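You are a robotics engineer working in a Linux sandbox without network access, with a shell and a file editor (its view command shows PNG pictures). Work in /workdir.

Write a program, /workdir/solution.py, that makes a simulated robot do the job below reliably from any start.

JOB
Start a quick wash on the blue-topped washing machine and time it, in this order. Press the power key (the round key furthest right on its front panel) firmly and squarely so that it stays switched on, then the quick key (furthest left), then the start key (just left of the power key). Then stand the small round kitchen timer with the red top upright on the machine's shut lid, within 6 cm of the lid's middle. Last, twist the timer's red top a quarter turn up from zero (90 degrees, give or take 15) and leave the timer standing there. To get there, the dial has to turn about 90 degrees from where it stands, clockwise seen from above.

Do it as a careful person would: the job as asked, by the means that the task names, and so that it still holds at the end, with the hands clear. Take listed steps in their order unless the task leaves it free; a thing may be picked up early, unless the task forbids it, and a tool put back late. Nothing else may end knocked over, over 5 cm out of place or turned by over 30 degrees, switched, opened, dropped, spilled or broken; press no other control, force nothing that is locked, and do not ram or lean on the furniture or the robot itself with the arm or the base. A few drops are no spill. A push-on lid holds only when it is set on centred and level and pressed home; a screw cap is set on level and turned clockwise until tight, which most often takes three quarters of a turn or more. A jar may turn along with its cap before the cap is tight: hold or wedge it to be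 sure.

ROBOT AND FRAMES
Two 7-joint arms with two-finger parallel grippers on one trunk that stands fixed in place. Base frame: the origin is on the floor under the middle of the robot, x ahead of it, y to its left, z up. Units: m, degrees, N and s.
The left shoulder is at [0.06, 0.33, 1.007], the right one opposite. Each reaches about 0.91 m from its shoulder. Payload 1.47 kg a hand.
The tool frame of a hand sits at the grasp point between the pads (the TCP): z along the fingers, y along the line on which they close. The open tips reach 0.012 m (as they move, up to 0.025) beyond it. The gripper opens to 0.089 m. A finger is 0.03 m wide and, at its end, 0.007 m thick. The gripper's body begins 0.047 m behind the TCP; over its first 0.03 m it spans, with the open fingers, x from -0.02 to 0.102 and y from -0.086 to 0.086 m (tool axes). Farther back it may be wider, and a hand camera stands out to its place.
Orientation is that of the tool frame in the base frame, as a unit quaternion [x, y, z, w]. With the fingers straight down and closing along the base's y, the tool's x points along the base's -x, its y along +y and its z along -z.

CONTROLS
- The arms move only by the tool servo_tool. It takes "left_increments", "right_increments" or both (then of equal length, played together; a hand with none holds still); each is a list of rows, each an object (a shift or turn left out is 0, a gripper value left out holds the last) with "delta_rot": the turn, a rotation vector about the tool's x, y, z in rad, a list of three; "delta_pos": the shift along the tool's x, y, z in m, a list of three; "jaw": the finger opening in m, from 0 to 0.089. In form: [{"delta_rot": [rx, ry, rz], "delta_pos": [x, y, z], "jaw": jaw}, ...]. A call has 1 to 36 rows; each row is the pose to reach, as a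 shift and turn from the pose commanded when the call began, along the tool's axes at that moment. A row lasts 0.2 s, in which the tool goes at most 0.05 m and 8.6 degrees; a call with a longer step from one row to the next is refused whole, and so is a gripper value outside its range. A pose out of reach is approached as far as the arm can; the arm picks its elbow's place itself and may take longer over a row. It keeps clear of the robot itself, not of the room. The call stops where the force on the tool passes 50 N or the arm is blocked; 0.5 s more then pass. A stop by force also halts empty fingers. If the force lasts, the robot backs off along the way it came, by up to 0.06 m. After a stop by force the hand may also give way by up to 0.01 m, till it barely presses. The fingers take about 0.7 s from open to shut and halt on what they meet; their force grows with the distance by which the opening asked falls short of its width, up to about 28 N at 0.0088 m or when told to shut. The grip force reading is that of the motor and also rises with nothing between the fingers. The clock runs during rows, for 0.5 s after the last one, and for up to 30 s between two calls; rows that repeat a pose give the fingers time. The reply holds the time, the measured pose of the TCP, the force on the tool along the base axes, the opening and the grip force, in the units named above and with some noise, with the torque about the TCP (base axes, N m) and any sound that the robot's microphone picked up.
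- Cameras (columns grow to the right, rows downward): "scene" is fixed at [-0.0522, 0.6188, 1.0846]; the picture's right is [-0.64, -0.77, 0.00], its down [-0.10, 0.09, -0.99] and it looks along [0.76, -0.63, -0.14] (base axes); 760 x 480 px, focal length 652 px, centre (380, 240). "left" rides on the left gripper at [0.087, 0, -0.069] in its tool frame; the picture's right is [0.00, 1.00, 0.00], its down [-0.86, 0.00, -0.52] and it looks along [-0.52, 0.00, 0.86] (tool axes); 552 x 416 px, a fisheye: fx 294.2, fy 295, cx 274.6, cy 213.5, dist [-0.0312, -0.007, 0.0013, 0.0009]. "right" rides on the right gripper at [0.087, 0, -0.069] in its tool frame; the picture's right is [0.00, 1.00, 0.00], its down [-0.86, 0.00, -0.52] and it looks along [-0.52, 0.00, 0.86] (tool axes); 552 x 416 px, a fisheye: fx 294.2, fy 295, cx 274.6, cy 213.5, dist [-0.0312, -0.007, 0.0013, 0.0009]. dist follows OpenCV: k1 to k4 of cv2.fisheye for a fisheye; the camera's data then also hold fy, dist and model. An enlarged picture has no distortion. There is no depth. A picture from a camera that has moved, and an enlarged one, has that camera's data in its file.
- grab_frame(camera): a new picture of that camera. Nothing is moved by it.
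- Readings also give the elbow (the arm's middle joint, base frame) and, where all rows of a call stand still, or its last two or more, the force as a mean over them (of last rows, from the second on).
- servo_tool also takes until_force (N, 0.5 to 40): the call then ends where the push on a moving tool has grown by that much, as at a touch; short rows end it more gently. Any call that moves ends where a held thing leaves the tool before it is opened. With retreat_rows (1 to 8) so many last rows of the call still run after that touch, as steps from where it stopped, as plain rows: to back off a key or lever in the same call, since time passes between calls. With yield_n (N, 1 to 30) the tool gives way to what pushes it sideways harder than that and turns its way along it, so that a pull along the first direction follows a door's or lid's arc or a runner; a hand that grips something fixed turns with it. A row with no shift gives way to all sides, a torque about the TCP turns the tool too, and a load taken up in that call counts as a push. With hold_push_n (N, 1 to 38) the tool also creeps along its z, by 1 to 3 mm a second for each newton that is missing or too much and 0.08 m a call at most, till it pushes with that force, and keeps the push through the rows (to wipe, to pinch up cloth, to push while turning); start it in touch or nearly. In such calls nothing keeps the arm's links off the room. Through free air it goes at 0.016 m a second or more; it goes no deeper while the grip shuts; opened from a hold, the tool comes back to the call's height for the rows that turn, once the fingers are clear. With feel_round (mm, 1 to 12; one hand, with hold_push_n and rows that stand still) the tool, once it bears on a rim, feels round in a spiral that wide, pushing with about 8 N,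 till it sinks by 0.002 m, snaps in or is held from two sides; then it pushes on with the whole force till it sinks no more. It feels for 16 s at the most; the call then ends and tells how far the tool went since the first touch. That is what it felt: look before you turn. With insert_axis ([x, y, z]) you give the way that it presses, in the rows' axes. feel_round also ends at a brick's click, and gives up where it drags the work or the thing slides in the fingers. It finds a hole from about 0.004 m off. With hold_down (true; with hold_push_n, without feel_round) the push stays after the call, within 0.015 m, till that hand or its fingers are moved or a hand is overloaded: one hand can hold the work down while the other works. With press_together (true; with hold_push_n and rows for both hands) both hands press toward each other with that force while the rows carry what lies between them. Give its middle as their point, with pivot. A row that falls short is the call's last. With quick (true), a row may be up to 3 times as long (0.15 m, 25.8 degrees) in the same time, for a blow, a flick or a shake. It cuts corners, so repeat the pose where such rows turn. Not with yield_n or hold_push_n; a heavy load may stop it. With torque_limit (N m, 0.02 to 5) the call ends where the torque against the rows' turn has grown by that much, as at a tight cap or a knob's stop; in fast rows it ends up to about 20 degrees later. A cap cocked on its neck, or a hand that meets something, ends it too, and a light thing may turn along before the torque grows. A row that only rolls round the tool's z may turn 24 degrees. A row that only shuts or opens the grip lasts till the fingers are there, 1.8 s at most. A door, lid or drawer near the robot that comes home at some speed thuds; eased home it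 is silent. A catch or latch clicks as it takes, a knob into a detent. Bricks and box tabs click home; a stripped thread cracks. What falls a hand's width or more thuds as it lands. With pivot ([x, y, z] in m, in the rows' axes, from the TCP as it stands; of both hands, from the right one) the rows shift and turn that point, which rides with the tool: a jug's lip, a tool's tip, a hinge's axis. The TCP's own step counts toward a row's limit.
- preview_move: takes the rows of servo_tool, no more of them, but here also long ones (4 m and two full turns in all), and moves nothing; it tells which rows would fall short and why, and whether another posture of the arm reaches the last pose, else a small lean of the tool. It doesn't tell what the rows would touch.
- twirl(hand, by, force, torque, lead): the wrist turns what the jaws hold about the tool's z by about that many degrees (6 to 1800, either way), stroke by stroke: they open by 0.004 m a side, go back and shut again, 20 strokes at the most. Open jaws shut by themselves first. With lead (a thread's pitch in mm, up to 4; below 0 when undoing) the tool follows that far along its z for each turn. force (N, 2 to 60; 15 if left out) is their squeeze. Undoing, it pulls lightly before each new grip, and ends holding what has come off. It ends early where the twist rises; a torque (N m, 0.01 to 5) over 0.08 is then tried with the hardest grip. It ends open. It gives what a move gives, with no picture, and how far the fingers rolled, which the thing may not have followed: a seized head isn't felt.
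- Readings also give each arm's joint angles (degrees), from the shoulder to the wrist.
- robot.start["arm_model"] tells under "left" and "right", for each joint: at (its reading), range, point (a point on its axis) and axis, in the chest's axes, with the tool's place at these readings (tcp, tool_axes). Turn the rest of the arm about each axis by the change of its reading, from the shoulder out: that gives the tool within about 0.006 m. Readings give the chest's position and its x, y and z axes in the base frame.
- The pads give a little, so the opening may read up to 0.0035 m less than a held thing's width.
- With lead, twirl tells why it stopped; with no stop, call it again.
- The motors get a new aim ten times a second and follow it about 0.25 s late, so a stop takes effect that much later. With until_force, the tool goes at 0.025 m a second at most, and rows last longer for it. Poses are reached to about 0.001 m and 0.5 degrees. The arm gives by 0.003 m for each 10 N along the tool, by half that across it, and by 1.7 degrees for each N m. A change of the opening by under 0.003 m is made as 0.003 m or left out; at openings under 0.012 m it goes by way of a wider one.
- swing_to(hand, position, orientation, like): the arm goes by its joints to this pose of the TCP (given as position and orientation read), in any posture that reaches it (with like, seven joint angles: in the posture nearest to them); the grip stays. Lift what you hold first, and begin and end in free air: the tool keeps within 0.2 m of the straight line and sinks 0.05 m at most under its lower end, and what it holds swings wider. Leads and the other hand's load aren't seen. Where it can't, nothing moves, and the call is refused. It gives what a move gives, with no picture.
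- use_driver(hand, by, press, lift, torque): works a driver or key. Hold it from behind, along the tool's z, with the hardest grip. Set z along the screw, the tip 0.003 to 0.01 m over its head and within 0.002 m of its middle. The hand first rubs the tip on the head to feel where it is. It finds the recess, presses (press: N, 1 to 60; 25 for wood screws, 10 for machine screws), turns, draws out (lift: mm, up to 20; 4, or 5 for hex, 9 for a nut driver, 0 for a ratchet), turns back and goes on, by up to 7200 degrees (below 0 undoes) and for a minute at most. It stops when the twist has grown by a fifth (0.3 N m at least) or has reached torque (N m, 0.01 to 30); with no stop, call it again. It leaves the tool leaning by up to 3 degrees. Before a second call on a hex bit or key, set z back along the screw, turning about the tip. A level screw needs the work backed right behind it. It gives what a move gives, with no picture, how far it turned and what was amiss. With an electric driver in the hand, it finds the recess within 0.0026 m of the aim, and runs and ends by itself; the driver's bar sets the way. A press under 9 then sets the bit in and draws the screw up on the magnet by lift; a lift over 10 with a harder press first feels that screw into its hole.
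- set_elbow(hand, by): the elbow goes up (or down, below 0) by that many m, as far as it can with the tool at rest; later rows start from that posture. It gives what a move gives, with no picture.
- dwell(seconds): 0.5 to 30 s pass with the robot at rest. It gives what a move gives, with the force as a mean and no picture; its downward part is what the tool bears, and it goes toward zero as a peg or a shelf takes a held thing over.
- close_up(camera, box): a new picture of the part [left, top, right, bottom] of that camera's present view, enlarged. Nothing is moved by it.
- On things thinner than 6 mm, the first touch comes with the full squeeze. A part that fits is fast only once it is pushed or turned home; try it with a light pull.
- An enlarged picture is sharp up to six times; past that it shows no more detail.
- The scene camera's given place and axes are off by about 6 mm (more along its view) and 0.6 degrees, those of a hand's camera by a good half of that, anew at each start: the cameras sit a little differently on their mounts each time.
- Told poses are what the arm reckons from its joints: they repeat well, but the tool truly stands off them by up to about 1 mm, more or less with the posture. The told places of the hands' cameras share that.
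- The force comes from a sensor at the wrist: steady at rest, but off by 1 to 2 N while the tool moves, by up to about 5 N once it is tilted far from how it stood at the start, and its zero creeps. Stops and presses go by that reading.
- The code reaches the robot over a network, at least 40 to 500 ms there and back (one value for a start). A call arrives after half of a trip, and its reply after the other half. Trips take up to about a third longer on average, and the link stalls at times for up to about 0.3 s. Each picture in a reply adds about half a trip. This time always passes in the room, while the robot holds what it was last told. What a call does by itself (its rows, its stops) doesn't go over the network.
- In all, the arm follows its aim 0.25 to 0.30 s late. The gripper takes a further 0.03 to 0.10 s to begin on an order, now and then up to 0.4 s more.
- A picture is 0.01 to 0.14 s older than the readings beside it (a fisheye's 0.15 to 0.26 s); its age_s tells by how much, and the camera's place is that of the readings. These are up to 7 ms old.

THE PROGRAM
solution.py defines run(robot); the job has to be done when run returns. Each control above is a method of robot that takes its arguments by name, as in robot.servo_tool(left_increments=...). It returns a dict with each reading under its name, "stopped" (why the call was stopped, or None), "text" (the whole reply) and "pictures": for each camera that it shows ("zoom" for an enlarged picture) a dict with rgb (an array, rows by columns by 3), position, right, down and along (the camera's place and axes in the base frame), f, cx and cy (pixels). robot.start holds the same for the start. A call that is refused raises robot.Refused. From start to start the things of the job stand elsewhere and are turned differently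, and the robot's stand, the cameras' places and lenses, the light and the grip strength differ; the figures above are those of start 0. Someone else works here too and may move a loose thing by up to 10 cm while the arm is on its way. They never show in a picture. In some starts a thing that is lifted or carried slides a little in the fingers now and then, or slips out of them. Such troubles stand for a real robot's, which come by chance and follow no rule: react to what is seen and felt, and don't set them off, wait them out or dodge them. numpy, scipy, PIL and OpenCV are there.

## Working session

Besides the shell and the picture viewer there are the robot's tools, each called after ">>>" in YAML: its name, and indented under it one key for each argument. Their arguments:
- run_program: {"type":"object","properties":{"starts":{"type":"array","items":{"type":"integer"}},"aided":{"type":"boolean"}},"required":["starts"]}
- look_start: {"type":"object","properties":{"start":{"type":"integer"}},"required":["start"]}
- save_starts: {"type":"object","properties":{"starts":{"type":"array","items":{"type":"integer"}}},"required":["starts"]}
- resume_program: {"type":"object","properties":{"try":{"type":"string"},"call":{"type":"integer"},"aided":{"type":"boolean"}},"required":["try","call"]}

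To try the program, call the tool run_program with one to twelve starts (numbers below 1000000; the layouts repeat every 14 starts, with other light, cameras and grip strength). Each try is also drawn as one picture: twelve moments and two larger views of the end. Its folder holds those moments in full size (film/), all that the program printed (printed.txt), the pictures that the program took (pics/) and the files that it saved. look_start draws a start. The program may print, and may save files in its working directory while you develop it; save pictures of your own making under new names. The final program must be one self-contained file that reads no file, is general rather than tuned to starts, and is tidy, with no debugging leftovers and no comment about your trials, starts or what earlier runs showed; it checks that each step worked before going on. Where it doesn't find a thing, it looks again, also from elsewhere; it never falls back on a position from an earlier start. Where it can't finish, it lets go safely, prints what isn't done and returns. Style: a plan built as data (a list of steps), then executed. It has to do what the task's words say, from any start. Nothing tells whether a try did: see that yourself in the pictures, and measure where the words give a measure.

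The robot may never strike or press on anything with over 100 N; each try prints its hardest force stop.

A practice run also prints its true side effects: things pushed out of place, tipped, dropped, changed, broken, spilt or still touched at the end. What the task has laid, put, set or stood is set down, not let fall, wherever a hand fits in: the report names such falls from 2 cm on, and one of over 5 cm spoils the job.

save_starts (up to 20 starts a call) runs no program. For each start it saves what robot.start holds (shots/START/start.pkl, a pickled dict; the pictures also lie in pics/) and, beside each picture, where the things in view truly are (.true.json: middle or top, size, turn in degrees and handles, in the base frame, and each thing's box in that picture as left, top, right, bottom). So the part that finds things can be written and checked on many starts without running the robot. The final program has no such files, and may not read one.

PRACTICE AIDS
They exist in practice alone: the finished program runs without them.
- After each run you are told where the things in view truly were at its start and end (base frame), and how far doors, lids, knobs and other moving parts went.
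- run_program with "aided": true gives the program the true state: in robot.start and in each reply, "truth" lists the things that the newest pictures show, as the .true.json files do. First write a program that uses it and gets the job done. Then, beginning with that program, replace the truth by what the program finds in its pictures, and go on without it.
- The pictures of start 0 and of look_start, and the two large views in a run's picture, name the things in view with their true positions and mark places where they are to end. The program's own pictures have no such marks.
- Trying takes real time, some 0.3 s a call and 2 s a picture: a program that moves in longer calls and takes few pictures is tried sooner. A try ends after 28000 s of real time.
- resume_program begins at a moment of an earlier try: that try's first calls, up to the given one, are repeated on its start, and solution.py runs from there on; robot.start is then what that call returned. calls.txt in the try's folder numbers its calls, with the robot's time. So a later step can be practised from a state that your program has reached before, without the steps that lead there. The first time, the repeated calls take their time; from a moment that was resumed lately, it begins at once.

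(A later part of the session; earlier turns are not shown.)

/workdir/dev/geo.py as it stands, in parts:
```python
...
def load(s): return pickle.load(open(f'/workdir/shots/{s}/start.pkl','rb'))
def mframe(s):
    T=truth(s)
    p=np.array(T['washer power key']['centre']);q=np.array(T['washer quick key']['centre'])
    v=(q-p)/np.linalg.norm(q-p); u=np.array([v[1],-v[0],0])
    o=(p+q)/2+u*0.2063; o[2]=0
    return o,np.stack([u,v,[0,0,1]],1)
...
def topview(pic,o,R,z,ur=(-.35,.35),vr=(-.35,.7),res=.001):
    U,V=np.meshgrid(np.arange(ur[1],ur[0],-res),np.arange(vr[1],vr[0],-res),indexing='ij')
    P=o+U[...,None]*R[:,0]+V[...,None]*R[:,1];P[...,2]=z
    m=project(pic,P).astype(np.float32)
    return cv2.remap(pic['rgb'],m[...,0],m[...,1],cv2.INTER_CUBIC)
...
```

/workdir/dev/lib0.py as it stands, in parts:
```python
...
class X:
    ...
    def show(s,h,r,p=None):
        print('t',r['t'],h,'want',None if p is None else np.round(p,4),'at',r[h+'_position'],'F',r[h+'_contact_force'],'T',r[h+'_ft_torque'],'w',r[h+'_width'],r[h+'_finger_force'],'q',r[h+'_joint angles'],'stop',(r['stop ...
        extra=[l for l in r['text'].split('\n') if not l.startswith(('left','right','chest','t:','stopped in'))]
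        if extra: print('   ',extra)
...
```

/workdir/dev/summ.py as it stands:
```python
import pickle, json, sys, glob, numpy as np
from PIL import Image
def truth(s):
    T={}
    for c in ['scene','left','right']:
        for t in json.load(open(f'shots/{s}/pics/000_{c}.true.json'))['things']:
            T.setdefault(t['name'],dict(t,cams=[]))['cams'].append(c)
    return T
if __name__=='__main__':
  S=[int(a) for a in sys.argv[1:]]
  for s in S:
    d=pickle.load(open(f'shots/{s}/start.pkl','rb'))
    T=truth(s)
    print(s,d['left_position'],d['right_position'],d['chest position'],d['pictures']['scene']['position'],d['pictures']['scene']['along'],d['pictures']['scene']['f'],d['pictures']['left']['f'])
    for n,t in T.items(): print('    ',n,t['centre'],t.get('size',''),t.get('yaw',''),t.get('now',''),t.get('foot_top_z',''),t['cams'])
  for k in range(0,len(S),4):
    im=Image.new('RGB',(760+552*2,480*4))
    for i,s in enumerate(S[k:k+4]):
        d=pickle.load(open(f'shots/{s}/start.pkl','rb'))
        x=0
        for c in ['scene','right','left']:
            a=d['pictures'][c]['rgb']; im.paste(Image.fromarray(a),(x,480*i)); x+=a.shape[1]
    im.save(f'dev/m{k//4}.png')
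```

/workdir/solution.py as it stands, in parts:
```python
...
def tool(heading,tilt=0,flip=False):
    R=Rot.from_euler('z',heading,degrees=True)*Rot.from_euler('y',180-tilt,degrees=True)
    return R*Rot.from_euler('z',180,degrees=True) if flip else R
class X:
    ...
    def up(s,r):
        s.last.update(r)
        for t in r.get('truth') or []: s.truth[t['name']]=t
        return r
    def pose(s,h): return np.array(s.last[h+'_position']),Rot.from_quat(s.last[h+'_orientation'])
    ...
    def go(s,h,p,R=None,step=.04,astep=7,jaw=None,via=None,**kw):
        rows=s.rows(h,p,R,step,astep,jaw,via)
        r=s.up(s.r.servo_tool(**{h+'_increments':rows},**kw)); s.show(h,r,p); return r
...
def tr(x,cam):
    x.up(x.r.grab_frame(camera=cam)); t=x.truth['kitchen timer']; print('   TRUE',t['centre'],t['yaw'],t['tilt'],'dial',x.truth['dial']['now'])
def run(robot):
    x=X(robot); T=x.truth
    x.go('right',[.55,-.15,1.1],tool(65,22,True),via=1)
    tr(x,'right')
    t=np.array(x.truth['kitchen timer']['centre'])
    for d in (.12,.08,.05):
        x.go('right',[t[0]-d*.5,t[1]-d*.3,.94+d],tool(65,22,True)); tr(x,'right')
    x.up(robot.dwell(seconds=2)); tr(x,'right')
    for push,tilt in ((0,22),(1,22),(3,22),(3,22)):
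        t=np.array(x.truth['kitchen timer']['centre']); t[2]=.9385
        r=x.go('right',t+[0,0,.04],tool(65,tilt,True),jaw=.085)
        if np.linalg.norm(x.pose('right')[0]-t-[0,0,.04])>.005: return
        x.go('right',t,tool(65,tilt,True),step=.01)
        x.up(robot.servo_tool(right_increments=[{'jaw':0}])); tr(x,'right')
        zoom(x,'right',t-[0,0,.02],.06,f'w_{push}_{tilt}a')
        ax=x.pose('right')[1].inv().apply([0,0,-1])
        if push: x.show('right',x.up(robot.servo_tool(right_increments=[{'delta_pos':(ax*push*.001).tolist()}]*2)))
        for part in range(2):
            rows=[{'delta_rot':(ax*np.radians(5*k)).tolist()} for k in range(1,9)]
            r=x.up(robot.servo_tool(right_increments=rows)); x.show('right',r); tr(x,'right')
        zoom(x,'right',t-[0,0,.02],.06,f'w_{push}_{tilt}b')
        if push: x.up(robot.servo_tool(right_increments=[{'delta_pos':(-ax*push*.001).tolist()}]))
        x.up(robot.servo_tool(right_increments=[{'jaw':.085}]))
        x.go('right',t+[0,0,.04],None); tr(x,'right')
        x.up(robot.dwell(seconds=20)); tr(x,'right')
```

```bash
cd /workdir; head -32 runs/006_start0/printed.txt | cut -c1-200
```

```text
t 34.0 r at [0.5502, -0.15, 1.0992] F [0.3, 0.1, 0.0] T [-0.01, 0.03, 0.02] w 0.0888 0.1 q [50.9, -3.8, -36.3, 104.2, 16.2, 65.6, -55.3] stop 
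   TRUE [0.718, -0.082, 0.897] 179.0 0 dial 0.2
t 36.3 r at [0.658, -0.1176, 1.0625] F [0.2, -0.1, 0.1] T [0.0, 0.02, 0.01] w 0.0888 0.2 q [43.2, 23.8, -38.6, 80.3, 34.9, 70.7, -65.7] stop 
   TRUE [0.718, -0.082, 0.897] 179.0 0 dial 0.2
t 37.7 r at [0.6772, -0.1065, 1.0197] F [0.1, -0.2, -0.1] T [0.04, 0.02, 0.02] w 0.0888 0.0 q [41.2, 29.0, -36.3, 79.5, 37.7, 67.0, -66.8] stop 
   TRUE [0.718, -0.082, 0.897] 179.0 0 dial 0.2
t 38.8 r at [0.6943, -0.0984, 0.9932] F [-0.2, -0.5, 1.3] T [0.03, -0.01, 0.01] w 0.0888 0.1 q [39.0, 33.7, -34.4, 76.7, 39.8, 65.5, -67.6] stop 
   TRUE [0.718, -0.082, 0.897] 179.0 0 dial 0.2
   TRUE [0.718, -0.082, 0.897] 179.0 0 dial 0.2
t 44.1 r at [0.7176, -0.0825, 0.9787] F [0.2, -0.1, -0.1] T [0.01, 0.02, 0.03] w 0.0848 0.0 q [35.9, 40.2, -32.3, 68.3, 41.3, 66.8, -66.3] stop 
t 45.8 r at [0.719, -0.0813, 0.9417] F [-0.8, -0.4, 5.2] T [-0.12, -0.23, -0.02] w 0.0856 1.4 q [37.7, 41.7, -33.2, 72.7, 44.1, 61.9, -69.4] stop 
   TRUE [0.796, -0.096, 0.897] 177.0 0 dial 0.7
t 50.5 r at [0.7186, -0.0817, 0.9375] F [0.1, -0.1, 0.0] T [0.02, 0.02, 0.02] w 0.0 22.6 q [53.2, 41.6, -46.1, 82.4, 41.3, 49.1, -27.2] stop 
   TRUE [0.796, -0.096, 0.897] 177.0 0 dial 0.7
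t 53.0 r at [0.7186, -0.082, 0.9374] F [0.2, 0.0, 0.1] T [-0.01, 0.03, 0.0] w 0.0 22.8 q [62.4, 52.0, -60.4, 76.6, 37.3, 55.5, 20.1] stop 
   TRUE [0.796, -0.096, 0.897] 177.0 0 dial 0.7
t 56.3 r at [0.718, -0.0821, 0.9789] F [0.2, 0.3, -0.1] T [-0.04, 0.01, -0.01] w 0.0848 0.0 q [61.4, 49.6, -61.3, 72.5, 34.8, 60.5, 21.0] stop 
   TRUE [0.796, -0.096, 0.897] 177.0 0 dial 0.7
   TRUE [0.796, -0.096, 0.897] 177.0 0 dial 0.7
t 80.6 r at [0.7873, -0.0958, 0.9775] F [0.2, -0.1, -0.2] T [0.02, 0.01, 0.01] w 0.0848 0.0 q [19.0, 64.2, -27.8, 23.9, 41.7, 80.1, -50.9] stop 
```

```bash
cd /workdir; tail -3 runs/006_start0/calls.txt; python3 - <<'E'
s=open('solution.py').read()
a=s.index("    x.go('right',[.55,-.15,1.1]"); b=s.index("    for push,tilt")
s=s[:a]+'''    tr(x,'right')
    t=np.array(x.truth['kitchen timer']['centre']); R=tool(17,35,True); z=R.apply([0,0,1])
    g=t+[0,0,.022]
    x.go('right',g-z*.09,R,jaw=.085)
    x.go('right',g,R,step=.01,until_force=3)
    x.up(robot.servo_tool(right_increments=[{'jaw':0}])); tr(x,'right')
    x.go('right',g+[0,0,.008],R)
    x.go('right',[.725,-.075,g[2]+.008],R,step=.015)
    x.go('right',[.725,-.075,g[2]-.005],R,step=.002,until_force=3)
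    x.up(robot.servo_tool(right_increments=[{'jaw':.085}])); tr(x,'right')
    x.go('right',x.pose('right')[0]+[0,0,.06],R)
'''+s[b:]
open('solution.py','w').write(s)
E
```

```text
51 77.1 s dwell
52 77.3 s grab_frame
53 80.6 s servo_tool
```

>>> resume_program:
  try: "006_start0"
  call: 53
  aided: true

```text
start 0: the program ran to its end; ended at 246 s after 85 calls; force stops 0; side effects: none; picture: runs/007_start0/film.png
truly, at the start (base frame, m): washer power key middle [0.542, -0.251, 0.865], slid to -0.0 (shut 0.0, open 0.002); washer quick key middle [0.503, 0.047, 0.865], slid to -0.0 (shut 0.0, open 0.002); washer start key middle [0.531, -0.166, 0.865], slid to -0.0 (shut 0.0, open 0.002); kitchen timer middle [0.725, 0.269, 0.87], turned -175.0 degrees; washing machine middle [0.727, -0.075, 0.446], turned -83.0 degrees; dial middle [0.725, 0.269, 0.901], turned to 0.0 degrees (shut 0.0, open 355.0)
truly, at the end (base frame, m): washer power key middle [0.542, -0.251, 0.865], slid to -0.0 (shut 0.0, open 0.002); washer quick key middle [0.503, 0.047, 0.865], slid to -0.0 (shut 0.0, open 0.002); washer start key middle [0.531, -0.166, 0.865], slid to -0.0 (shut 0.0, open 0.002); kitchen timer middle [0.723, -0.074, 0.897], turned -119.0 degrees; washing machine middle [0.727, -0.075, 0.446], turned -83.0 degrees; dial middle [0.723, -0.074, 0.928], turned to 14.8 degrees (shut 0.0, open 355.0); washer lid middle [0.75, -0.072, 0.873], turned to -0.0 degrees (shut 0.0, open 92.0); washer cord middle [0.996, 0.074, 1.075]; fried fish piece middle [0.694, 0.4, 0.884], turned -90.0 degrees; leftovers bowl middle [0.716, 0.4, 0.885], turned -86.0 degrees; fried fish piece middle [0.736, 0.4, 0.885], turned -92.0 degrees; ladle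 middle [0.797, 0.438, 1.038], turned -83.0 degrees; pebble tile middle [0.764, 0.354, 0.848], turned -84.0 degrees; sweets packet middle [0.829, 0.417, 1.247], turned -83.0 degrees
truly, parts that move: washer power key slides from 0 (shut) to 2 (open) mm: -0 at the start, -0 to -0 on the way, -0 at the end; washer quick key slides from 0 (shut) to 2 (open) mm: -0 at the start, -0 to -0 on the way, -0 at the end; washer start key slides from 0 (shut) to 2 (open) mm: -0 at the start, -0 to -0 on the way, -0 at the end; dial turns from 0 (shut) to 355 (open) degrees: 0 at the start, 0 to 17.4 on the way, 14.8 at the end; washer lid turns from 0 (shut) to 92 (open) degrees: -0 at the start, -0 to -0 on the way, -0 at the end; washer drum turns from 0 (shut) to 360 (open) degrees: 0 at the start, 0 to 0 on the way, 0 at the end
 [0.724, -0.075, 0.897] 21.0 0 dial 3.5
t 148.4 r at [0.7252, -0.0738, 0.9776] F [0.2, -0.1, -0.6] T [0.03, 0.0, 0.0] w 0.0848 0.0 q [57.8, 49.5, -56.4, 68.6, 30.8, 60.9, 23.8] stop 
   TRUE [0.724, -0.075, 0.897] 21.0 0 dial 3.1
   TRUE [0.724, -0.075, 0.897] 21.0 0 dial 1.0
t 172.6 r at [0.7246, -0.075, 0.9789] F [0.1, -0.3, 0.1] T [0.04, 0.02, 0.01] w 0.0848 0.1 q [33.1, 41.9, -28.6, 64.4, 39.5, 67.5, -64.2] stop 
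t 174.4 r at [0.724, -0.0747, 0.9375] F [0.2, -0.2, -0.1] T [0.04, 0.02, 0.01] w 0.0848 0.0 q [35.4, 43.1, -30.0, 69.7, 42.3, 62.3, -67.4] stop 
   TRUE [0.723, -0.075, 0.897] 21.0 0 dial 1.0
t 177.8 r at [0.7241, -0.0748, 0.9379] F [-1.1, -0.9, 3.4] T [0.12, 0.14, 0.05] w 0.0612 27.7 q [35.3, 43.1, -30.0, 69.7, 42.3, 62.2, -67.4] stop 
t 180.1 r at [0.7239, -0.0735, 0.9383] F [0.0, 1.2, 3.8] T [0.0, 0.09, 0.0] w 0.0612 27.3 q [51.7, 42.0, -43.8, 80.7, 39.6, 48.4, -25.5] stop 
   TRUE [0.723, -0.074, 0.897] -14.0 0 dial 5.6
t 182.6 r at [0.7243, -0.0747, 0.9384] F [1.1, -0.5, 3.2] T [-0.14, -0.04, 0.05] w 0.0612 27.5 q [59.9, 51.5, -56.7, 73.8, 33.5, 55.3, 22.8] stop 
   TRUE [0.724, -0.075, 0.897] -54.0 0 dial 6.4
t 186.5 r at [0.7241, -0.0753, 0.9791] F [0.1, 0.0, 0.1] T [0.01, 0.02, 0.0] w 0.0844 0.2 q [59.5, 50.4, -59.4, 69.5, 33.4, 61.1, 22.9] stop 
   TRUE [0.723, -0.074, 0.897] -54.0 0 dial 6.0
   TRUE [0.723, -0.074, 0.897] -54.0 0 dial 3.9
t 210.6 r at [0.7225, -0.0741, 0.9785] F [0.4, 0.0, 0.0] T [0.01, 0.07, 0.02] w 0.0844 0.1 q [34.8, 42.4, -31.5, 64.3, 41.3, 68.5, -64.7] stop 
t 212.3 r at [0.7235, -0.0739, 0.9383] F [-0.2, 0.2, 0.0] T [-0.02, -0.02, -0.01] w 0.0844 0.0 q [35.5, 43.0, -30.2, 69.8, 42.5, 62.3, -67.5] stop 
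   TRUE [0.723, -0.074, 0.897] -54.0 0 dial 3.3
t 215.9 r at [0.7238, -0.074, 0.9386] F [0.2, 0.2, 3.4] T [-0.05, 0.06, 0.01] w 0.062 27.3 q [35.5, 43.0, -30.2, 69.9, 42.5, 62.1, -67.5] stop 
t 218.2 r at [0.7239, -0.0734, 0.9391] F [-0.4, 0.9, 4.8] T [-0.1, 0.07, 0.01] w 0.062 28.0 q [51.6, 42.1, -43.8, 80.4, 39.7, 48.6, -25.8] stop 
   TRUE [0.723, -0.074, 0.897] -84.0 0 dial 12.4
t 220.7 r at [0.7243, -0.0749, 0.9391] F [-0.5, -1.5, 5.6] T [-0.08, -0.01, 0.03] w 0.0616 27.5 q [60.5, 52.3, -58.2, 73.7, 35.0, 55.9, 22.1] stop 
   TRUE [0.723, -0.075, 0.897] -120.0 0 dial 17.4
t 224.7 r at [0.7227, -0.0738, 0.9784] F [0.0, 0.1, 0.0] T [0.0, 0.0, 0.0] w 0.0848 0.0 q [59.6, 50.1, -58.9, 69.8, 32.8, 60.7, 23.1] stop 
   TRUE [0.723, -0.074, 0.897] -119.0 0 dial 16.9
   TRUE [0.723, -0.074, 0.897] -119.0 0 dial 14.9
```

```bash
cd /workdir; head -48 runs/007_start0/printed.txt | cut -c1-190
```

```text
   TRUE [0.796, -0.096, 0.897] 177.0 0 dial 0.7
t 83.1 r at [0.7467, -0.1116, 0.9931] F [0.3, 0.0, -0.3] T [0.02, 0.0, 0.01] w 0.0848 0.1 q [52.8, 34.5, -44.2, 89.3, 40.3, 33.2, -23.7] stop 
t 87.4 r at [0.7956, -0.0951, 0.9182] F [0.3, -0.2, 0.2] T [0.03, 0.05, 0.03] w 0.0848 0.1 q [43.3, 48.8, -36.5, 76.3, 44.7, 31.1, -23.9] stop 
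   TRUE [0.796, -0.095, 0.897] 177.0 0 dial 0.7
t 90.3 r at [0.7964, -0.0964, 0.9261] F [0.2, -0.2, -1.9] T [0.02, 0.03, 0.02] w 0.062 27.6 q [43.3, 48.2, -36.8, 76.0, 44.2, 32.0, -23.4] stop 
t 92.1 r at [0.7245, -0.0748, 0.9272] F [-0.1, -0.3, -1.8] T [0.07, -0.02, 0.03] w 0.062 28.1 q [56.4, 37.6, -40.8, 95.6, 44.0, 23.5, -23.9] stop 
t 94.3 r at [0.7256, -0.0761, 0.9191] F [0.3, 0.2, 0.0] T [-0.01, 0.04, 0.0] w 0.062 28.3 q [55.3, 38.1, -39.5, 95.7, 44.8, 22.7, -24.7] stop stopped in row 7 (right hand): the force on the 
   TRUE [0.726, -0.076, 0.897] 178.0 0 dial 0.7
t 96.9 r at [0.7248, -0.0754, 0.9796] F [0.1, -0.2, -0.1] T [0.03, 0.0, 0.02] w 0.0852 0.2 q [58.2, 34.1, -44.8, 93.0, 38.3, 29.9, -18.7] stop 
t 99.1 r at [0.7261, -0.0768, 0.9776] F [0.2, 0.3, -0.2] T [-0.01, 0.02, 0.02] w 0.0852 0.0 q [31.4, 41.7, -26.0, 64.1, 37.3, 66.9, -63.5] stop 
t 100.6 r at [0.7266, -0.0749, 0.9391] F [0.1, -0.1, 0.2] T [0.02, 0.0, 0.01] w 0.0852 0.1 q [33.3, 43.3, -27.3, 68.2, 40.2, 62.6, -66.4] stop 
   TRUE [0.726, -0.076, 0.897] 178.0 0 dial 0.7
t 105.4 r at [0.7266, -0.0748, 0.9395] F [-0.2, 0.1, 0.1] T [0.04, 0.03, 0.02] w 0.062 27.8 q [49.3, 41.5, -41.0, 79.5, 37.3, 48.6, -24.6] stop 
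   TRUE [0.726, -0.075, 0.897] 138.0 0 dial 0.8
t 107.9 r at [0.7263, -0.0753, 0.9397] F [-0.9, -1.3, 3.2] T [0.07, 0.07, 0.02] w 0.062 27.8 q [58.4, 50.5, -54.3, 73.3, 31.2, 55.0, 23.9] stop 
   TRUE [0.725, -0.075, 0.897] 98.0 0 dial 1.7
t 110.9 r at [0.7256, -0.076, 0.9791] F [0.1, -0.3, -0.1] T [0.04, 0.0, 0.01] w 0.0848 0.1 q [58.0, 49.2, -56.5, 69.2, 30.8, 60.3, 24.0] stop 
   TRUE [0.725, -0.075, 0.897] 98.0 0 dial 1.2
   TRUE [0.725, -0.075, 0.897] 98.0 0 dial 1.0
t 135.2 r at [0.7253, -0.0748, 0.978] F [0.4, 0.0, -0.2] T [0.01, 0.05, 0.03] w 0.0852 0.1 q [32.7, 42.1, -28.2, 64.0, 39.3, 67.6, -64.1] stop 
t 136.6 r at [0.725, -0.0747, 0.9389] F [0.3, 0.0, -0.1] T [0.02, 0.04, 0.02] w 0.0848 0.0 q [33.2, 42.8, -27.0, 69.0, 40.3, 62.2, -66.7] stop 
   TRUE [0.725, -0.075, 0.897] 98.0 0 dial 1.0
t 140.2 r at [0.7254, -0.0751, 0.9387] F [-0.3, -0.5, 0.1] T [0.07, -0.02, 0.02] w 0.0616 27.7 q [33.5, 42.7, -27.1, 69.4, 40.0, 61.7, -66.7] stop 
t 142.4 r at [0.7258, -0.0748, 0.939] F [0.8, -0.1, 2.7] T [-0.04, -0.01, 0.05] w 0.0616 28.2 q [49.6, 41.4, -41.1, 80.0, 37.3, 48.3, -24.4] stop 
   TRUE [0.725, -0.074, 0.897] 58.0 0 dial 1.3
t 144.9 r at [0.7244, -0.0753, 0.9393] F [0.7, -0.7, 3.2] T [0.13, 0.08, 0.02] w 0.0616 27.9 q [59.1, 51.3, -55.9, 73.2, 32.8, 55.9, 22.9] stop 
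   TRUE [0.724, -0.075, 0.897] 21.0 0 dial 3.5
t 148.4 r at [0.7252, -0.0738, 0.9776] F [0.2, -0.1, -0.6] T [0.03, 0.0, 0.0] w 0.0848 0.0 q [57.8, 49.5, -56.4, 68.6, 30.8, 60.9, 23.8] stop 
   TRUE [0.724, -0.075, 0.897] 21.0 0 dial 3.1
   TRUE [0.724, -0.075, 0.897] 21.0 0 dial 1.0
t 172.6 r at [0.7246, -0.075, 0.9789] F [0.1, -0.3, 0.1] T [0.04, 0.02, 0.01] w 0.0848 0.1 q [33.1, 41.9, -28.6, 64.4, 39.5, 67.5, -64.2] stop 
t 174.4 r at [0.724, -0.0747, 0.9375] F [0.2, -0.2, -0.1] T [0.04, 0.02, 0.01] w 0.0848 0.0 q [35.4, 43.1, -30.0, 69.7, 42.3, 62.3, -67.4] stop 
   TRUE [0.723, -0.075, 0.897] 21.0 0 dial 1.0
t 177.8 r at [0.7241, -0.0748, 0.9379] F [-1.1, -0.9, 3.4] T [0.12, 0.14, 0.05] w 0.0612 27.7 q [35.3, 43.1, -30.0, 69.7, 42.3, 62.2, -67.4] stop 
t 180.1 r at [0.7239, -0.0735, 0.9383] F [0.0, 1.2, 3.8] T [0.0, 0.09, 0.0] w 0.0612 27.3 q [51.7, 42.0, -43.8, 80.7, 39.6, 48.4, -25.5] stop 
   TRUE [0.723, -0.074, 0.897] -14.0 0 dial 5.6
t 182.6 r at [0.7243, -0.0747, 0.9384] F [1.1, -0.5, 3.2] T [-0.14, -0.04, 0.05] w 0.0612 27.5 q [59.9, 51.5, -56.7, 73.8, 33.5, 55.3, 22.8] stop 
   TRUE [0.724, -0.075, 0.897] -54.0 0 dial 6.4
t 186.5 r at [0.7241, -0.0753, 0.9791] F [0.1, 0.0, 0.1] T [0.01, 0.02, 0.0] w 0.0844 0.2 q [59.5, 50.4, -59.4, 69.5, 33.4, 61.1, 22.9] stop 
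   TRUE [0.723, -0.074, 0.897] -54.0 0 dial 6.0
   TRUE [0.723, -0.074, 0.897] -54.0 0 dial 3.9
t 210.6 r at [0.7225, -0.0741, 0.9785] F [0.4, 0.0, 0.0] T [0.01, 0.07, 0.02] w 0.0844 0.1 q [34.8, 42.4, -31.5, 64.3, 41.3, 68.5, -64.7] stop 
t 212.3 r at [0.7235, -0.0739, 0.9383] F [-0.2, 0.2, 0.0] T [-0.02, -0.02, -0.01] w 0.0844 0.0 q [35.5, 43.0, -30.2, 69.8, 42.5, 62.3, -67.5] stop 
   TRUE [0.723, -0.074, 0.897] -54.0 0 dial 3.3
t 215.9 r at [0.7238, -0.074, 0.9386] F [0.2, 0.2, 3.4] T [-0.05, 0.06, 0.01] w 0.062 27.3 q [35.5, 43.0, -30.2, 69.9, 42.5, 62.1, -67.5] stop 
t 218.2 r at [0.7239, -0.0734, 0.9391] F [-0.4, 0.9, 4.8] T [-0.1, 0.07, 0.01] w 0.062 28.0 q [51.6, 42.1, -43.8, 80.4, 39.7, 48.6, -25.8] stop 
   TRUE [0.723, -0.074, 0.897] -84.0 0 dial 12.4
t 220.7 r at [0.7243, -0.0749, 0.9391] F [-0.5, -1.5, 5.6] T [-0.08, -0.01, 0.03] w 0.0616 27.5 q [60.5, 52.3, -58.2, 73.7, 35.0, 55.9, 22.1] stop 
```

```bash
cd /workdir; tail -1 runs/007_start0/calls.txt; cat dev/lib0.py > solution.py; cat >> solution.py <<'E'
def tr(x,cam):
    x.up(x.r.grab_frame(camera=cam)); t=x.truth['kitchen timer']; print('   TRUE',t['centre'],t['yaw'],t['tilt'],'dial',x.truth['dial']['now'])
def run(robot):
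    x=X(robot); T=x.truth
    tr(x,'right')
    for push,mode,zz in ((6,'pos',.9415),(10,'hold',.9415),(16,'axis',.9415),(22,'axis',.9415),(16,'axis',.9455)):
        print('==',push,mode,zz); tilt=22
        t=np.array(x.truth['kitchen timer']['centre']); t[2]=zz
        rows=x.rows('right',t+[0,0,.04],tool(55,tilt,True),jaw=.085); x.up(robot.servo_tool(right_increments=rows))
        x.up(robot.servo_tool(right_increments=x.rows('right',t,tool(55,tilt,True),step=.01)))
        x.show('right',x.up(robot.servo_tool(right_increments=[{'jaw':0}]))); tr(x,'right')
        ax=x.pose('right')[1].inv().apply([0,0,-1])
        kw={} if mode=='pos' else {'hold_push_n':push} if mode=='hold' else {'hold_push_n':push,'insert_axis':ax.tolist()}
        try:
            if mode=='pos': x.show('right',x.up(robot.servo_tool(right_increments=[{'delta_pos':(ax*push*.001).tolist()}]*2)))
            else: x.show('right',x.up(robot.servo_tool(right_increments=[{}]*8,**kw)))
            for part in range(2):
                rows=[{'delta_rot':(ax*np.radians(3*k)).tolist()} for k in range(1,11)]
                r=x.up(robot.servo_tool(right_increments=rows,**kw)); x.show('right',r); tr(x,'right')
        except robot.Refused as e: print('refused',e)
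        x.show('right',x.up(robot.servo_tool(right_increments=[{'delta_pos':(-ax*x.last['right_contact_force'][2]*.0004).tolist()}])))
        x.up(robot.servo_tool(right_increments=[{'jaw':.085}]))
        x.up(robot.servo_tool(right_increments=x.rows('right',t+[0,0,.04],None))); tr(x,'right')
E
sed -i "s/print('t',r\['t'\],h,'want',None if p is None else np.round(p,4),/print('t',r['t'],h[0],/; s/'q',r\[h+'_joint angles'\],//" solution.py
```

```text
138 245.8 s grab_frame
```

>>> resume_program:
  try: "007_start0"
  call: 138
  aided: true

```text
start 0: the program ran to its end; ended at 335 s after 66 calls; force stops 0; side effects: none; picture: runs/008_start0/film.png
truly, at the start (base frame, m): washer power key middle [0.542, -0.251, 0.865], slid to -0.0 (shut 0.0, open 0.002); washer quick key middle [0.503, 0.047, 0.865], slid to -0.0 (shut 0.0, open 0.002); washer start key middle [0.531, -0.166, 0.865], slid to -0.0 (shut 0.0, open 0.002); kitchen timer middle [0.725, 0.269, 0.87], turned -175.0 degrees; washing machine middle [0.727, -0.075, 0.446], turned -83.0 degrees; dial middle [0.725, 0.269, 0.901], turned to 0.0 degrees (shut 0.0, open 355.0)
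truly, at the end (base frame, m): washer power key middle [0.542, -0.251, 0.865], slid to -0.0 (shut 0.0, open 0.002); washer quick key middle [0.503, 0.047, 0.865], slid to -0.0 (shut 0.0, open 0.002); washer start key middle [0.531, -0.166, 0.865], slid to -0.0 (shut 0.0, open 0.002); kitchen timer middle [0.737, -0.071, 0.897], turned 168.0 degrees; washing machine middle [0.727, -0.075, 0.446], turned -83.0 degrees; dial middle [0.737, -0.071, 0.928], turned to 237.1 degrees (shut 0.0, open 355.0); washer lid middle [0.75, -0.072, 0.873], turned to -0.0 degrees (shut 0.0, open 92.0); washer cord middle [0.996, 0.074, 1.075]; fried fish piece middle [0.694, 0.4, 0.884], turned -90.0 degrees; leftovers bowl middle [0.716, 0.4, 0.885], turned -86.0 degrees; fried fish piece middle [0.717, 0.401, 0.873], turned -91.0 degrees; fried fish piece middle [0.736, 0.4, 0.885], turned -92.0 degrees; ladle middle [0.797, 0.438, 1.038], turned -83.0 degrees; pebble tile middle [0.764, 0.354, 0.848], turned -84.0 degrees; sweets packet middle [0.829, 0.417, 1.247], turned -83.0 degrees
truly, parts that move: washer power key slides from 0 (shut) to 2 (open) mm: -0 at the start, -0 to -0 on the way, -0 at the end; washer quick key slides from 0 (shut) to 2 (open) mm: -0 at the start, -0 to -0 on the way, -0 at the end; washer start key slides from 0 (shut) to 2 (open) mm: -0 at the start, -0 to -0 on the way, -0 at the end; dial turns from 0 (shut) to 355 (open) degrees: 0 at the start, 0 to 237.6 on the way, 237.1 at the end; washer lid turns from 0 (shut) to 92 (open) degrees: -0 at the start, -0 to -0 on the way, -0 at the end; washer drum turns from 0 (shut) to 360 (open) degrees: 0 at the start, 0 to 0 on the way, 0 at the end
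E [0.729, -0.072, 0.897] -176.0 0 dial 46.1
t 276.9 r at [0.7288, -0.0731, 0.9413] F [0.1, -0.8, 11.7] T [-0.38, -0.06, 0.05] w 0.0616 28.2 stop 
   TRUE [0.729, -0.073, 0.897] 176.0 0 dial 68.5
t 278.0 r at [0.7288, -0.0731, 0.9413] F [2.5, -0.3, 5.9] T [-0.2, -0.13, 0.06] w 0.0616 27.5 stop 
   TRUE [0.729, -0.073, 0.897] 176.0 0 dial 68.2
== 16 axis 0.9415
t 286.9 r at [0.7299, -0.0728, 0.9418] F [0.1, 0.0, 0.0] T [0.0, 0.03, -0.01] w 0.062 27.8 stop 
   TRUE [0.729, -0.073, 0.897] 176.0 0 dial 68.0
t 289.3 r at [0.7306, -0.0727, 0.9415] F [-3.4, -1.3, 15.5] T [-0.02, -0.04, -0.06] w 0.062 27.9 stop 
t 292.0 r at [0.7322, -0.0725, 0.9414] F [-1.0, -0.5, 15.7] T [-0.26, -0.13, 0.05] w 0.062 27.7 stop 
   TRUE [0.732, -0.072, 0.897] 173.0 0 dial 94.7
t 294.9 r at [0.7324, -0.0727, 0.9412] F [0.4, 0.1, 16.0] T [-0.36, -0.02, 0.1] w 0.062 27.7 stop 
   TRUE [0.732, -0.072, 0.897] 173.0 0 dial 124.2
t 296.0 r at [0.7324, -0.0727, 0.9412] F [3.0, 0.6, 8.3] T [-0.2, -0.19, 0.08] w 0.062 27.5 stop 
   TRUE [0.732, -0.072, 0.897] 173.0 0 dial 123.8
== 22 axis 0.9415
t 304.9 r at [0.7325, -0.0723, 0.9418] F [0.1, -0.1, 0.0] T [0.01, 0.03, 0.0] w 0.0616 27.9 stop 
   TRUE [0.732, -0.072, 0.897] 173.0 0 dial 123.4
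t 307.4 r at [0.7337, -0.0724, 0.9419] F [-6.9, -2.4, 21.3] T [0.05, 0.28, 0.04] w 0.0616 27.8 stop 
t 310.1 r at [0.7342, -0.0719, 0.9414] F [-5.5, -0.8, 21.8] T [-0.12, 0.11, 0.04] w 0.0616 27.8 stop 
   TRUE [0.734, -0.072, 0.897] 172.0 0 dial 153.0
t 313.0 r at [0.735, -0.0719, 0.9406] F [-5.3, -0.9, 22.2] T [-0.05, 0.09, 0.06] w 0.0616 27.7 stop 
   TRUE [0.734, -0.072, 0.897] 172.0 0 dial 182.9
t 314.1 r at [0.735, -0.0719, 0.9405] F [1.1, 0.4, 12.0] T [-0.08, -0.07, -0.03] w 0.0616 27.9 stop 
   TRUE [0.734, -0.072, 0.897] 172.0 0 dial 182.5
== 16 axis 0.9455
t 322.7 r at [0.7345, -0.0728, 0.9455] F [0.2, 0.2, 0.1] T [0.0, 0.01, -0.01] w 0.0616 27.8 stop 
   TRUE [0.735, -0.072, 0.897] 171.0 0 dial 182.0
t 325.1 r at [0.7357, -0.0727, 0.9453] F [-5.4, -2.1, 16.1] T [-0.02, 0.15, 0.01] w 0.0616 27.4 stop 
t 327.8 r at [0.7363, -0.0717, 0.9453] F [-0.9, 0.1, 15.8] T [0.16, 0.18, 0.07] w 0.0616 27.3 stop 
   TRUE [0.737, -0.071, 0.897] 169.0 0 dial 209.5
t 330.9 r at [0.7368, -0.0712, 0.9451] F [-1.8, 0.3, 15.0] T [-0.1, -0.07, 0.07] w 0.0616 27.3 stop 
   TRUE [0.737, -0.071, 0.897] 168.0 0 dial 237.6
t 332.0 r at [0.7363, -0.0715, 0.9451] F [0.9, 1.2, 9.0] T [-0.14, -0.12, -0.03] w 0.0616 27.8 stop 
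   TRUE [0.737, -0.071, 0.897] 168.0 0 dial 237.1
```

```bash
cd /workdir; head -30 runs/008_start0/printed.txt | cut -c1-190
```

```text
   TRUE [0.723, -0.074, 0.897] -119.0 0 dial 14.8
== 6 pos 0.9415
t 252.1 r at [0.7228, -0.0743, 0.942] F [0.3, 0.0, 0.2] T [-0.03, 0.0, 0.01] w 0.0612 27.4 stop 
   TRUE [0.722, -0.074, 0.897] -119.0 0 dial 14.4
t 253.4 r at [0.7232, -0.0743, 0.942] F [0.3, 0.0, 6.3] T [-0.06, 0.17, 0.03] w 0.0612 27.6 stop 
t 256.1 r at [0.7249, -0.0734, 0.9422] F [1.2, 1.0, 5.9] T [-0.12, -0.14, 0.06] w 0.0612 27.6 stop 
   TRUE [0.724, -0.073, 0.897] -142.0 0 dial 21.2
t 259.0 r at [0.7249, -0.0757, 0.9423] F [1.9, -0.2, 5.8] T [-0.19, 0.0, 0.04] w 0.0612 27.8 stop 
   TRUE [0.724, -0.076, 0.897] -168.0 0 dial 26.3
t 260.1 r at [0.7249, -0.0757, 0.9423] F [1.8, -0.3, 3.8] T [-0.18, -0.05, 0.04] w 0.0612 27.7 stop 
   TRUE [0.724, -0.076, 0.897] -168.0 0 dial 26.0
== 10 hold 0.9415
t 268.7 r at [0.7244, -0.0761, 0.9414] F [0.2, 0.1, 0.1] T [-0.05, -0.04, 0.0] w 0.0616 28.4 stop 
   TRUE [0.724, -0.076, 0.897] -168.0 0 dial 25.4
t 271.1 r at [0.7275, -0.0743, 0.9411] F [-4.1, -1.3, 10.3] T [-0.09, -0.09, -0.04] w 0.0616 27.8 stop 
t 273.8 r at [0.729, -0.0729, 0.9412] F [0.6, -0.8, 11.1] T [0.19, 0.04, 0.03] w 0.0616 27.6 stop 
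   TRUE [0.729, -0.072, 0.897] -176.0 0 dial 46.1
t 276.9 r at [0.7288, -0.0731, 0.9413] F [0.1, -0.8, 11.7] T [-0.38, -0.06, 0.05] w 0.0616 28.2 stop 
   TRUE [0.729, -0.073, 0.897] 176.0 0 dial 68.5
t 278.0 r at [0.7288, -0.0731, 0.9413] F [2.5, -0.3, 5.9] T [-0.2, -0.13, 0.06] w 0.0616 27.5 stop 
   TRUE [0.729, -0.073, 0.897] 176.0 0 dial 68.2
== 16 axis 0.9415
t 286.9 r at [0.7299, -0.0728, 0.9418] F [0.1, 0.0, 0.0] T [0.0, 0.03, -0.01] w 0.062 27.8 stop 
   TRUE [0.729, -0.073, 0.897] 176.0 0 dial 68.0
t 289.3 r at [0.7306, -0.0727, 0.9415] F [-3.4, -1.3, 15.5] T [-0.02, -0.04, -0.06] w 0.062 27.9 stop 
t 292.0 r at [0.7322, -0.0725, 0.9414] F [-1.0, -0.5, 15.7] T [-0.26, -0.13, 0.05] w 0.062 27.7 stop 
   TRUE [0.732, -0.072, 0.897] 173.0 0 dial 94.7
t 294.9 r at [0.7324, -0.0727, 0.9412] F [0.4, 0.1, 16.0] T [-0.36, -0.02, 0.1] w 0.062 27.7 stop 
   TRUE [0.732, -0.072, 0.897] 173.0 0 dial 124.2
t 296.0 r at [0.7324, -0.0727, 0.9412] F [3.0, 0.6, 8.3] T [-0.2, -0.19, 0.08] w 0.062 27.5 stop 
```

```bash
cd /workdir; cat > dev/meas.py <<'E'
from geo import *
from scipy.optimize import least_squares
ims={0.881:[],0.863:[],0.915:[]}
for s in range(14):
    d=load(s);o,R=mframe(s)
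    for c in ['right','left','scene']:
        pic=d['pictures'][c]
        if c=='scene' and s not in (4,5,6): continue
        if c=='left' and s in (1,2,4,8): continue
        if c=='right' and s in (1,3,8): continue
        for z in ims: ims[z].append(topview(pic,o,R,z,(-.3,.3),(-.3,.6)))
a=np.median(ims[0.881],0); b=np.median(ims[0.863],0); c=np.median(ims[0.915],0)
a[470:]=b[470:]; a[:,:320]=c[:,:320]
a=np.clip(a*1.4,0,255).astype(np.uint8)
g=a.astype(float).mean(2)
def comp(mask,u,v,name):
    n,l,st,ce=cv2.connectedComponentsWithStats(mask.astype(np.uint8)); k=l[int((.3-u)*1000),int((.6-v)*1000)]
    x,y,w,h,_=st[k]; print(name,k,'u',round(.3-(y+h-.5)/1000,4),round(.3-(y-.5)/1000,4),'v',round(.6-(x+w-.5)/1000,4),round(.6-(x-.5)/1000,4))
    cs,_=cv2.findContours((l==k).astype(np.uint8),0,1); 
    if name=='win': print([(round(.3-p[0][1]/1000,3),round(.6-p[0][0]/1000,3)) for p in cv2.approxPolyDP(cs[0],2,True)])
comp(g<85,-.05,0,'win'); comp(g<75,-.206,.035,'disp'); comp((a[...,0].astype(int)-a[...,2]>-25),.1,0,'label'); comp(a[...,0].astype(int)-a[...,2]>10,.175,.17,'dot')
for v in(.15,-.065,-.15): comp(g<105,-.206,v,'key')
print('colours',[np.median(ims[0.881],0)[int((.3-u)*1000),int((.6-v)*1000)] for u,v in [(.06,0),(-.05,0),(.1,0),(.175,.17)]])
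for k in range(0,900,100): cv2.line(a,(k,0),(k,8),(255,255,0))
cv2.imwrite('/workdir/dev/a.png',a[...,::-1])
# side profile of the timer
out=[]
for n in ['t_a','t_b','t_d','t_s']:
    pic=pickle.load(open(f'/workdir/runs/003_start0/{n}.pkl','rb'))
    red=(pic['rgb'][...,0]>1.7*pic['rgb'][...,1:].max(2).astype(float))
    print(n,{k:(np.round(v,3) if k!='rgb' else v.shape) for k,v in pic.items() if k in('position','f','rgb')}, 'red',np.median(pic['rgb'][red],0))
E
cd dev; python3 meas.py
```

```text
Traceback (most recent call last):
  File "/workdir/dev/meas.py", line 5, in <module>
    d=load(s);o,R=mframe(s)
                  ~~~~~~^^^
  File "/workdir/dev/geo.py", line 6, in mframe
    T=truth(s)
  File "/workdir/dev/summ.py", line 6, in truth
    for t in json.load(open(f'shots/{s}/pics/000_{c}.true.json'))['things']:
                       ~~~~^^^^^^^^^^^^^^^^^^^^^^^^^^^^^^^^^^^^^
FileNotFoundError: [Errno 2] No such file or directory: 'shots/0/pics/000_scene.true.json'
```

View /workdir/dev/a.png

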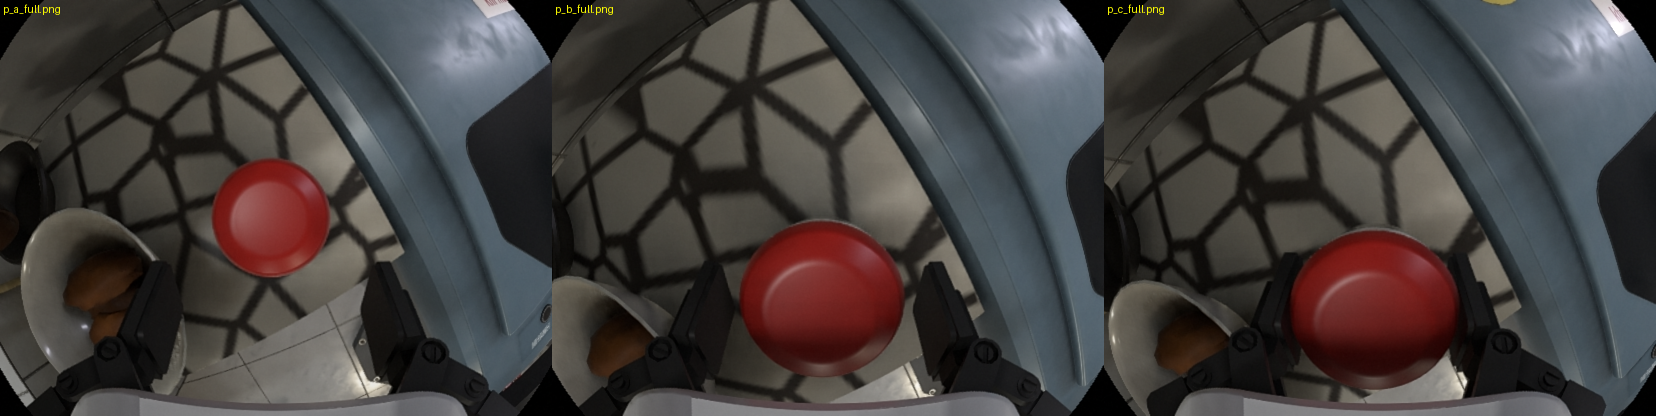

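```bash
cd /workdir; sed -i "s#open(f'shots/#open(f'/workdir/shots/#" dev/summ.py; cd dev; python3 meas.py
```

```text
win 38 u -0.1785 0.0265 v -0.1975 0.2015
[(np.float64(-0.008), np.float64(-0.197)), (np.float64(0.007), np.float64(-0.191)), (np.float64(0.015), np.float64(-0.181)), (np.float64(0.019), np.float64(-0.137)), (np.float64(0.024), np.float64(-0.138)), (np.float64(0.023), np.float64(-0.102)), (np.float64(0.02), np.float64(-0.101)), (np.float64(0.022), np.float64(-0.092)), (np.float64(0.026), np.float64(-0.092)), (np.float64(0.026), np.float64(-0.034)), (np.float64(0.023), np.float64(-0.031)), (np.float64(0.023), np.float64(-0.022)), (np.float64(0.019), np.float64(-0.018)), (np.float64(0.02), np.float64(0.003)), (np.float64(0.016), np.float64(0.037)), (np.float64(0.016), np.float64(0.103)), (np.float64(0.019), np.float64(0.127)), (np.float64(0.024), np.float64(0.135)), (np.float64(0.023), np.float64(0.182)), (np.float64(0.019), np.float64(0.181)), (np.float64(0.015), np.float64(0.19)), (np.float64(-0.001), np.float64(0.201)), (np.float64(-0.065), np.float64(0.199)), (np.float64(-0.086), np.float64(0.189)), (np.float64(-0.138), np.float64(0.15)), (np.float64(-0.149), np.float64(0.137)), (np.float64(-0.152), np.float64(0.119)), (np.float64(-0.152), np.float64(0.058)), (np.float64(-0.157), np.float64(0.05)), (np.float64(-0.164), np.float64(0.052)), (np.float64(-0.167), np.float64(0.048)), (np.float64(-0.17), np.float64(0.054)), (np.float64(-0.177), np.float64(0.027)), (np.float64(-0.178), np.float64(0.007)), (np.float64(-0.172), np.float64(-0.037)), (np.float64(-0.174), np.float64(-0.058)), (np.float64(-0.17), np.float64(-0.073)), (np.float64(-0.17), np.float64(0.042)), (np.float64(-0.165), np.float64(0.046)), (np.float64(-0.153), np.float64(0.045)), (np.float64(-0.15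), np.float64(0.021)), (np.float64(-0.151), np.float64(-0.036)), (np.float64(-0.153), np.float64(-0.049)), (np.float64(-0.156), np.float64(-0.052)), (np.float64(-0.162), np.float64(-0.047)), (np.float64(-0.164), np.float64(-0.049)), (np.float64(-0.152), np.float64(-0.056)), (np.float64(-0.151), np.float64(-0.125)), (np.float64(-0.145), np.float64(-0.141)), (np.float64(-0.072), np.float64(-0.196))]
disp 156 u -0.2195 -0.1975 v 0.0105 0.0685
label 86 u 0.0845 0.1605 v -0.0695 0.0725
dot 195 u 0.1415 0.1925 v 0.1465 0.1935
key 105 u -0.2145 -0.1975 v 0.1415 0.1585
key 103 u -0.2105 -0.1965 v -0.0745 -0.0575
key 104 u -0.2085 -0.1965 v -0.1595 -0.1445
colours [array([ 82. ,  95.5, 110.5]), array([23., 24., 27.]), array([139.5, 120. , 121. ]), array([135.5, 123.5,  66. ])]
t_a {'position': array([0.498, 0.252, 1.035]), 'f': np.float64(1190.3), 'rgb': (552, 552, 3)} red [140.  33.  27.]
t_b {'position': array([0.518, 0.249, 0.966]), 'f': np.float64(992.3), 'rgb': (552, 552, 3)} red [128.  34.  30.]
t_d {'position': array([0.609, 0.269, 1.052]), 'f': np.float64(931.7), 'rgb': (552, 552, 3)} red [130.  31.  27.]
t_s {'position': array([-0.052,  0.619,  1.085]), 'f': np.float64(2796.4), 'rgb': (480, 760, 3)} red [105.  29.  27.]
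```

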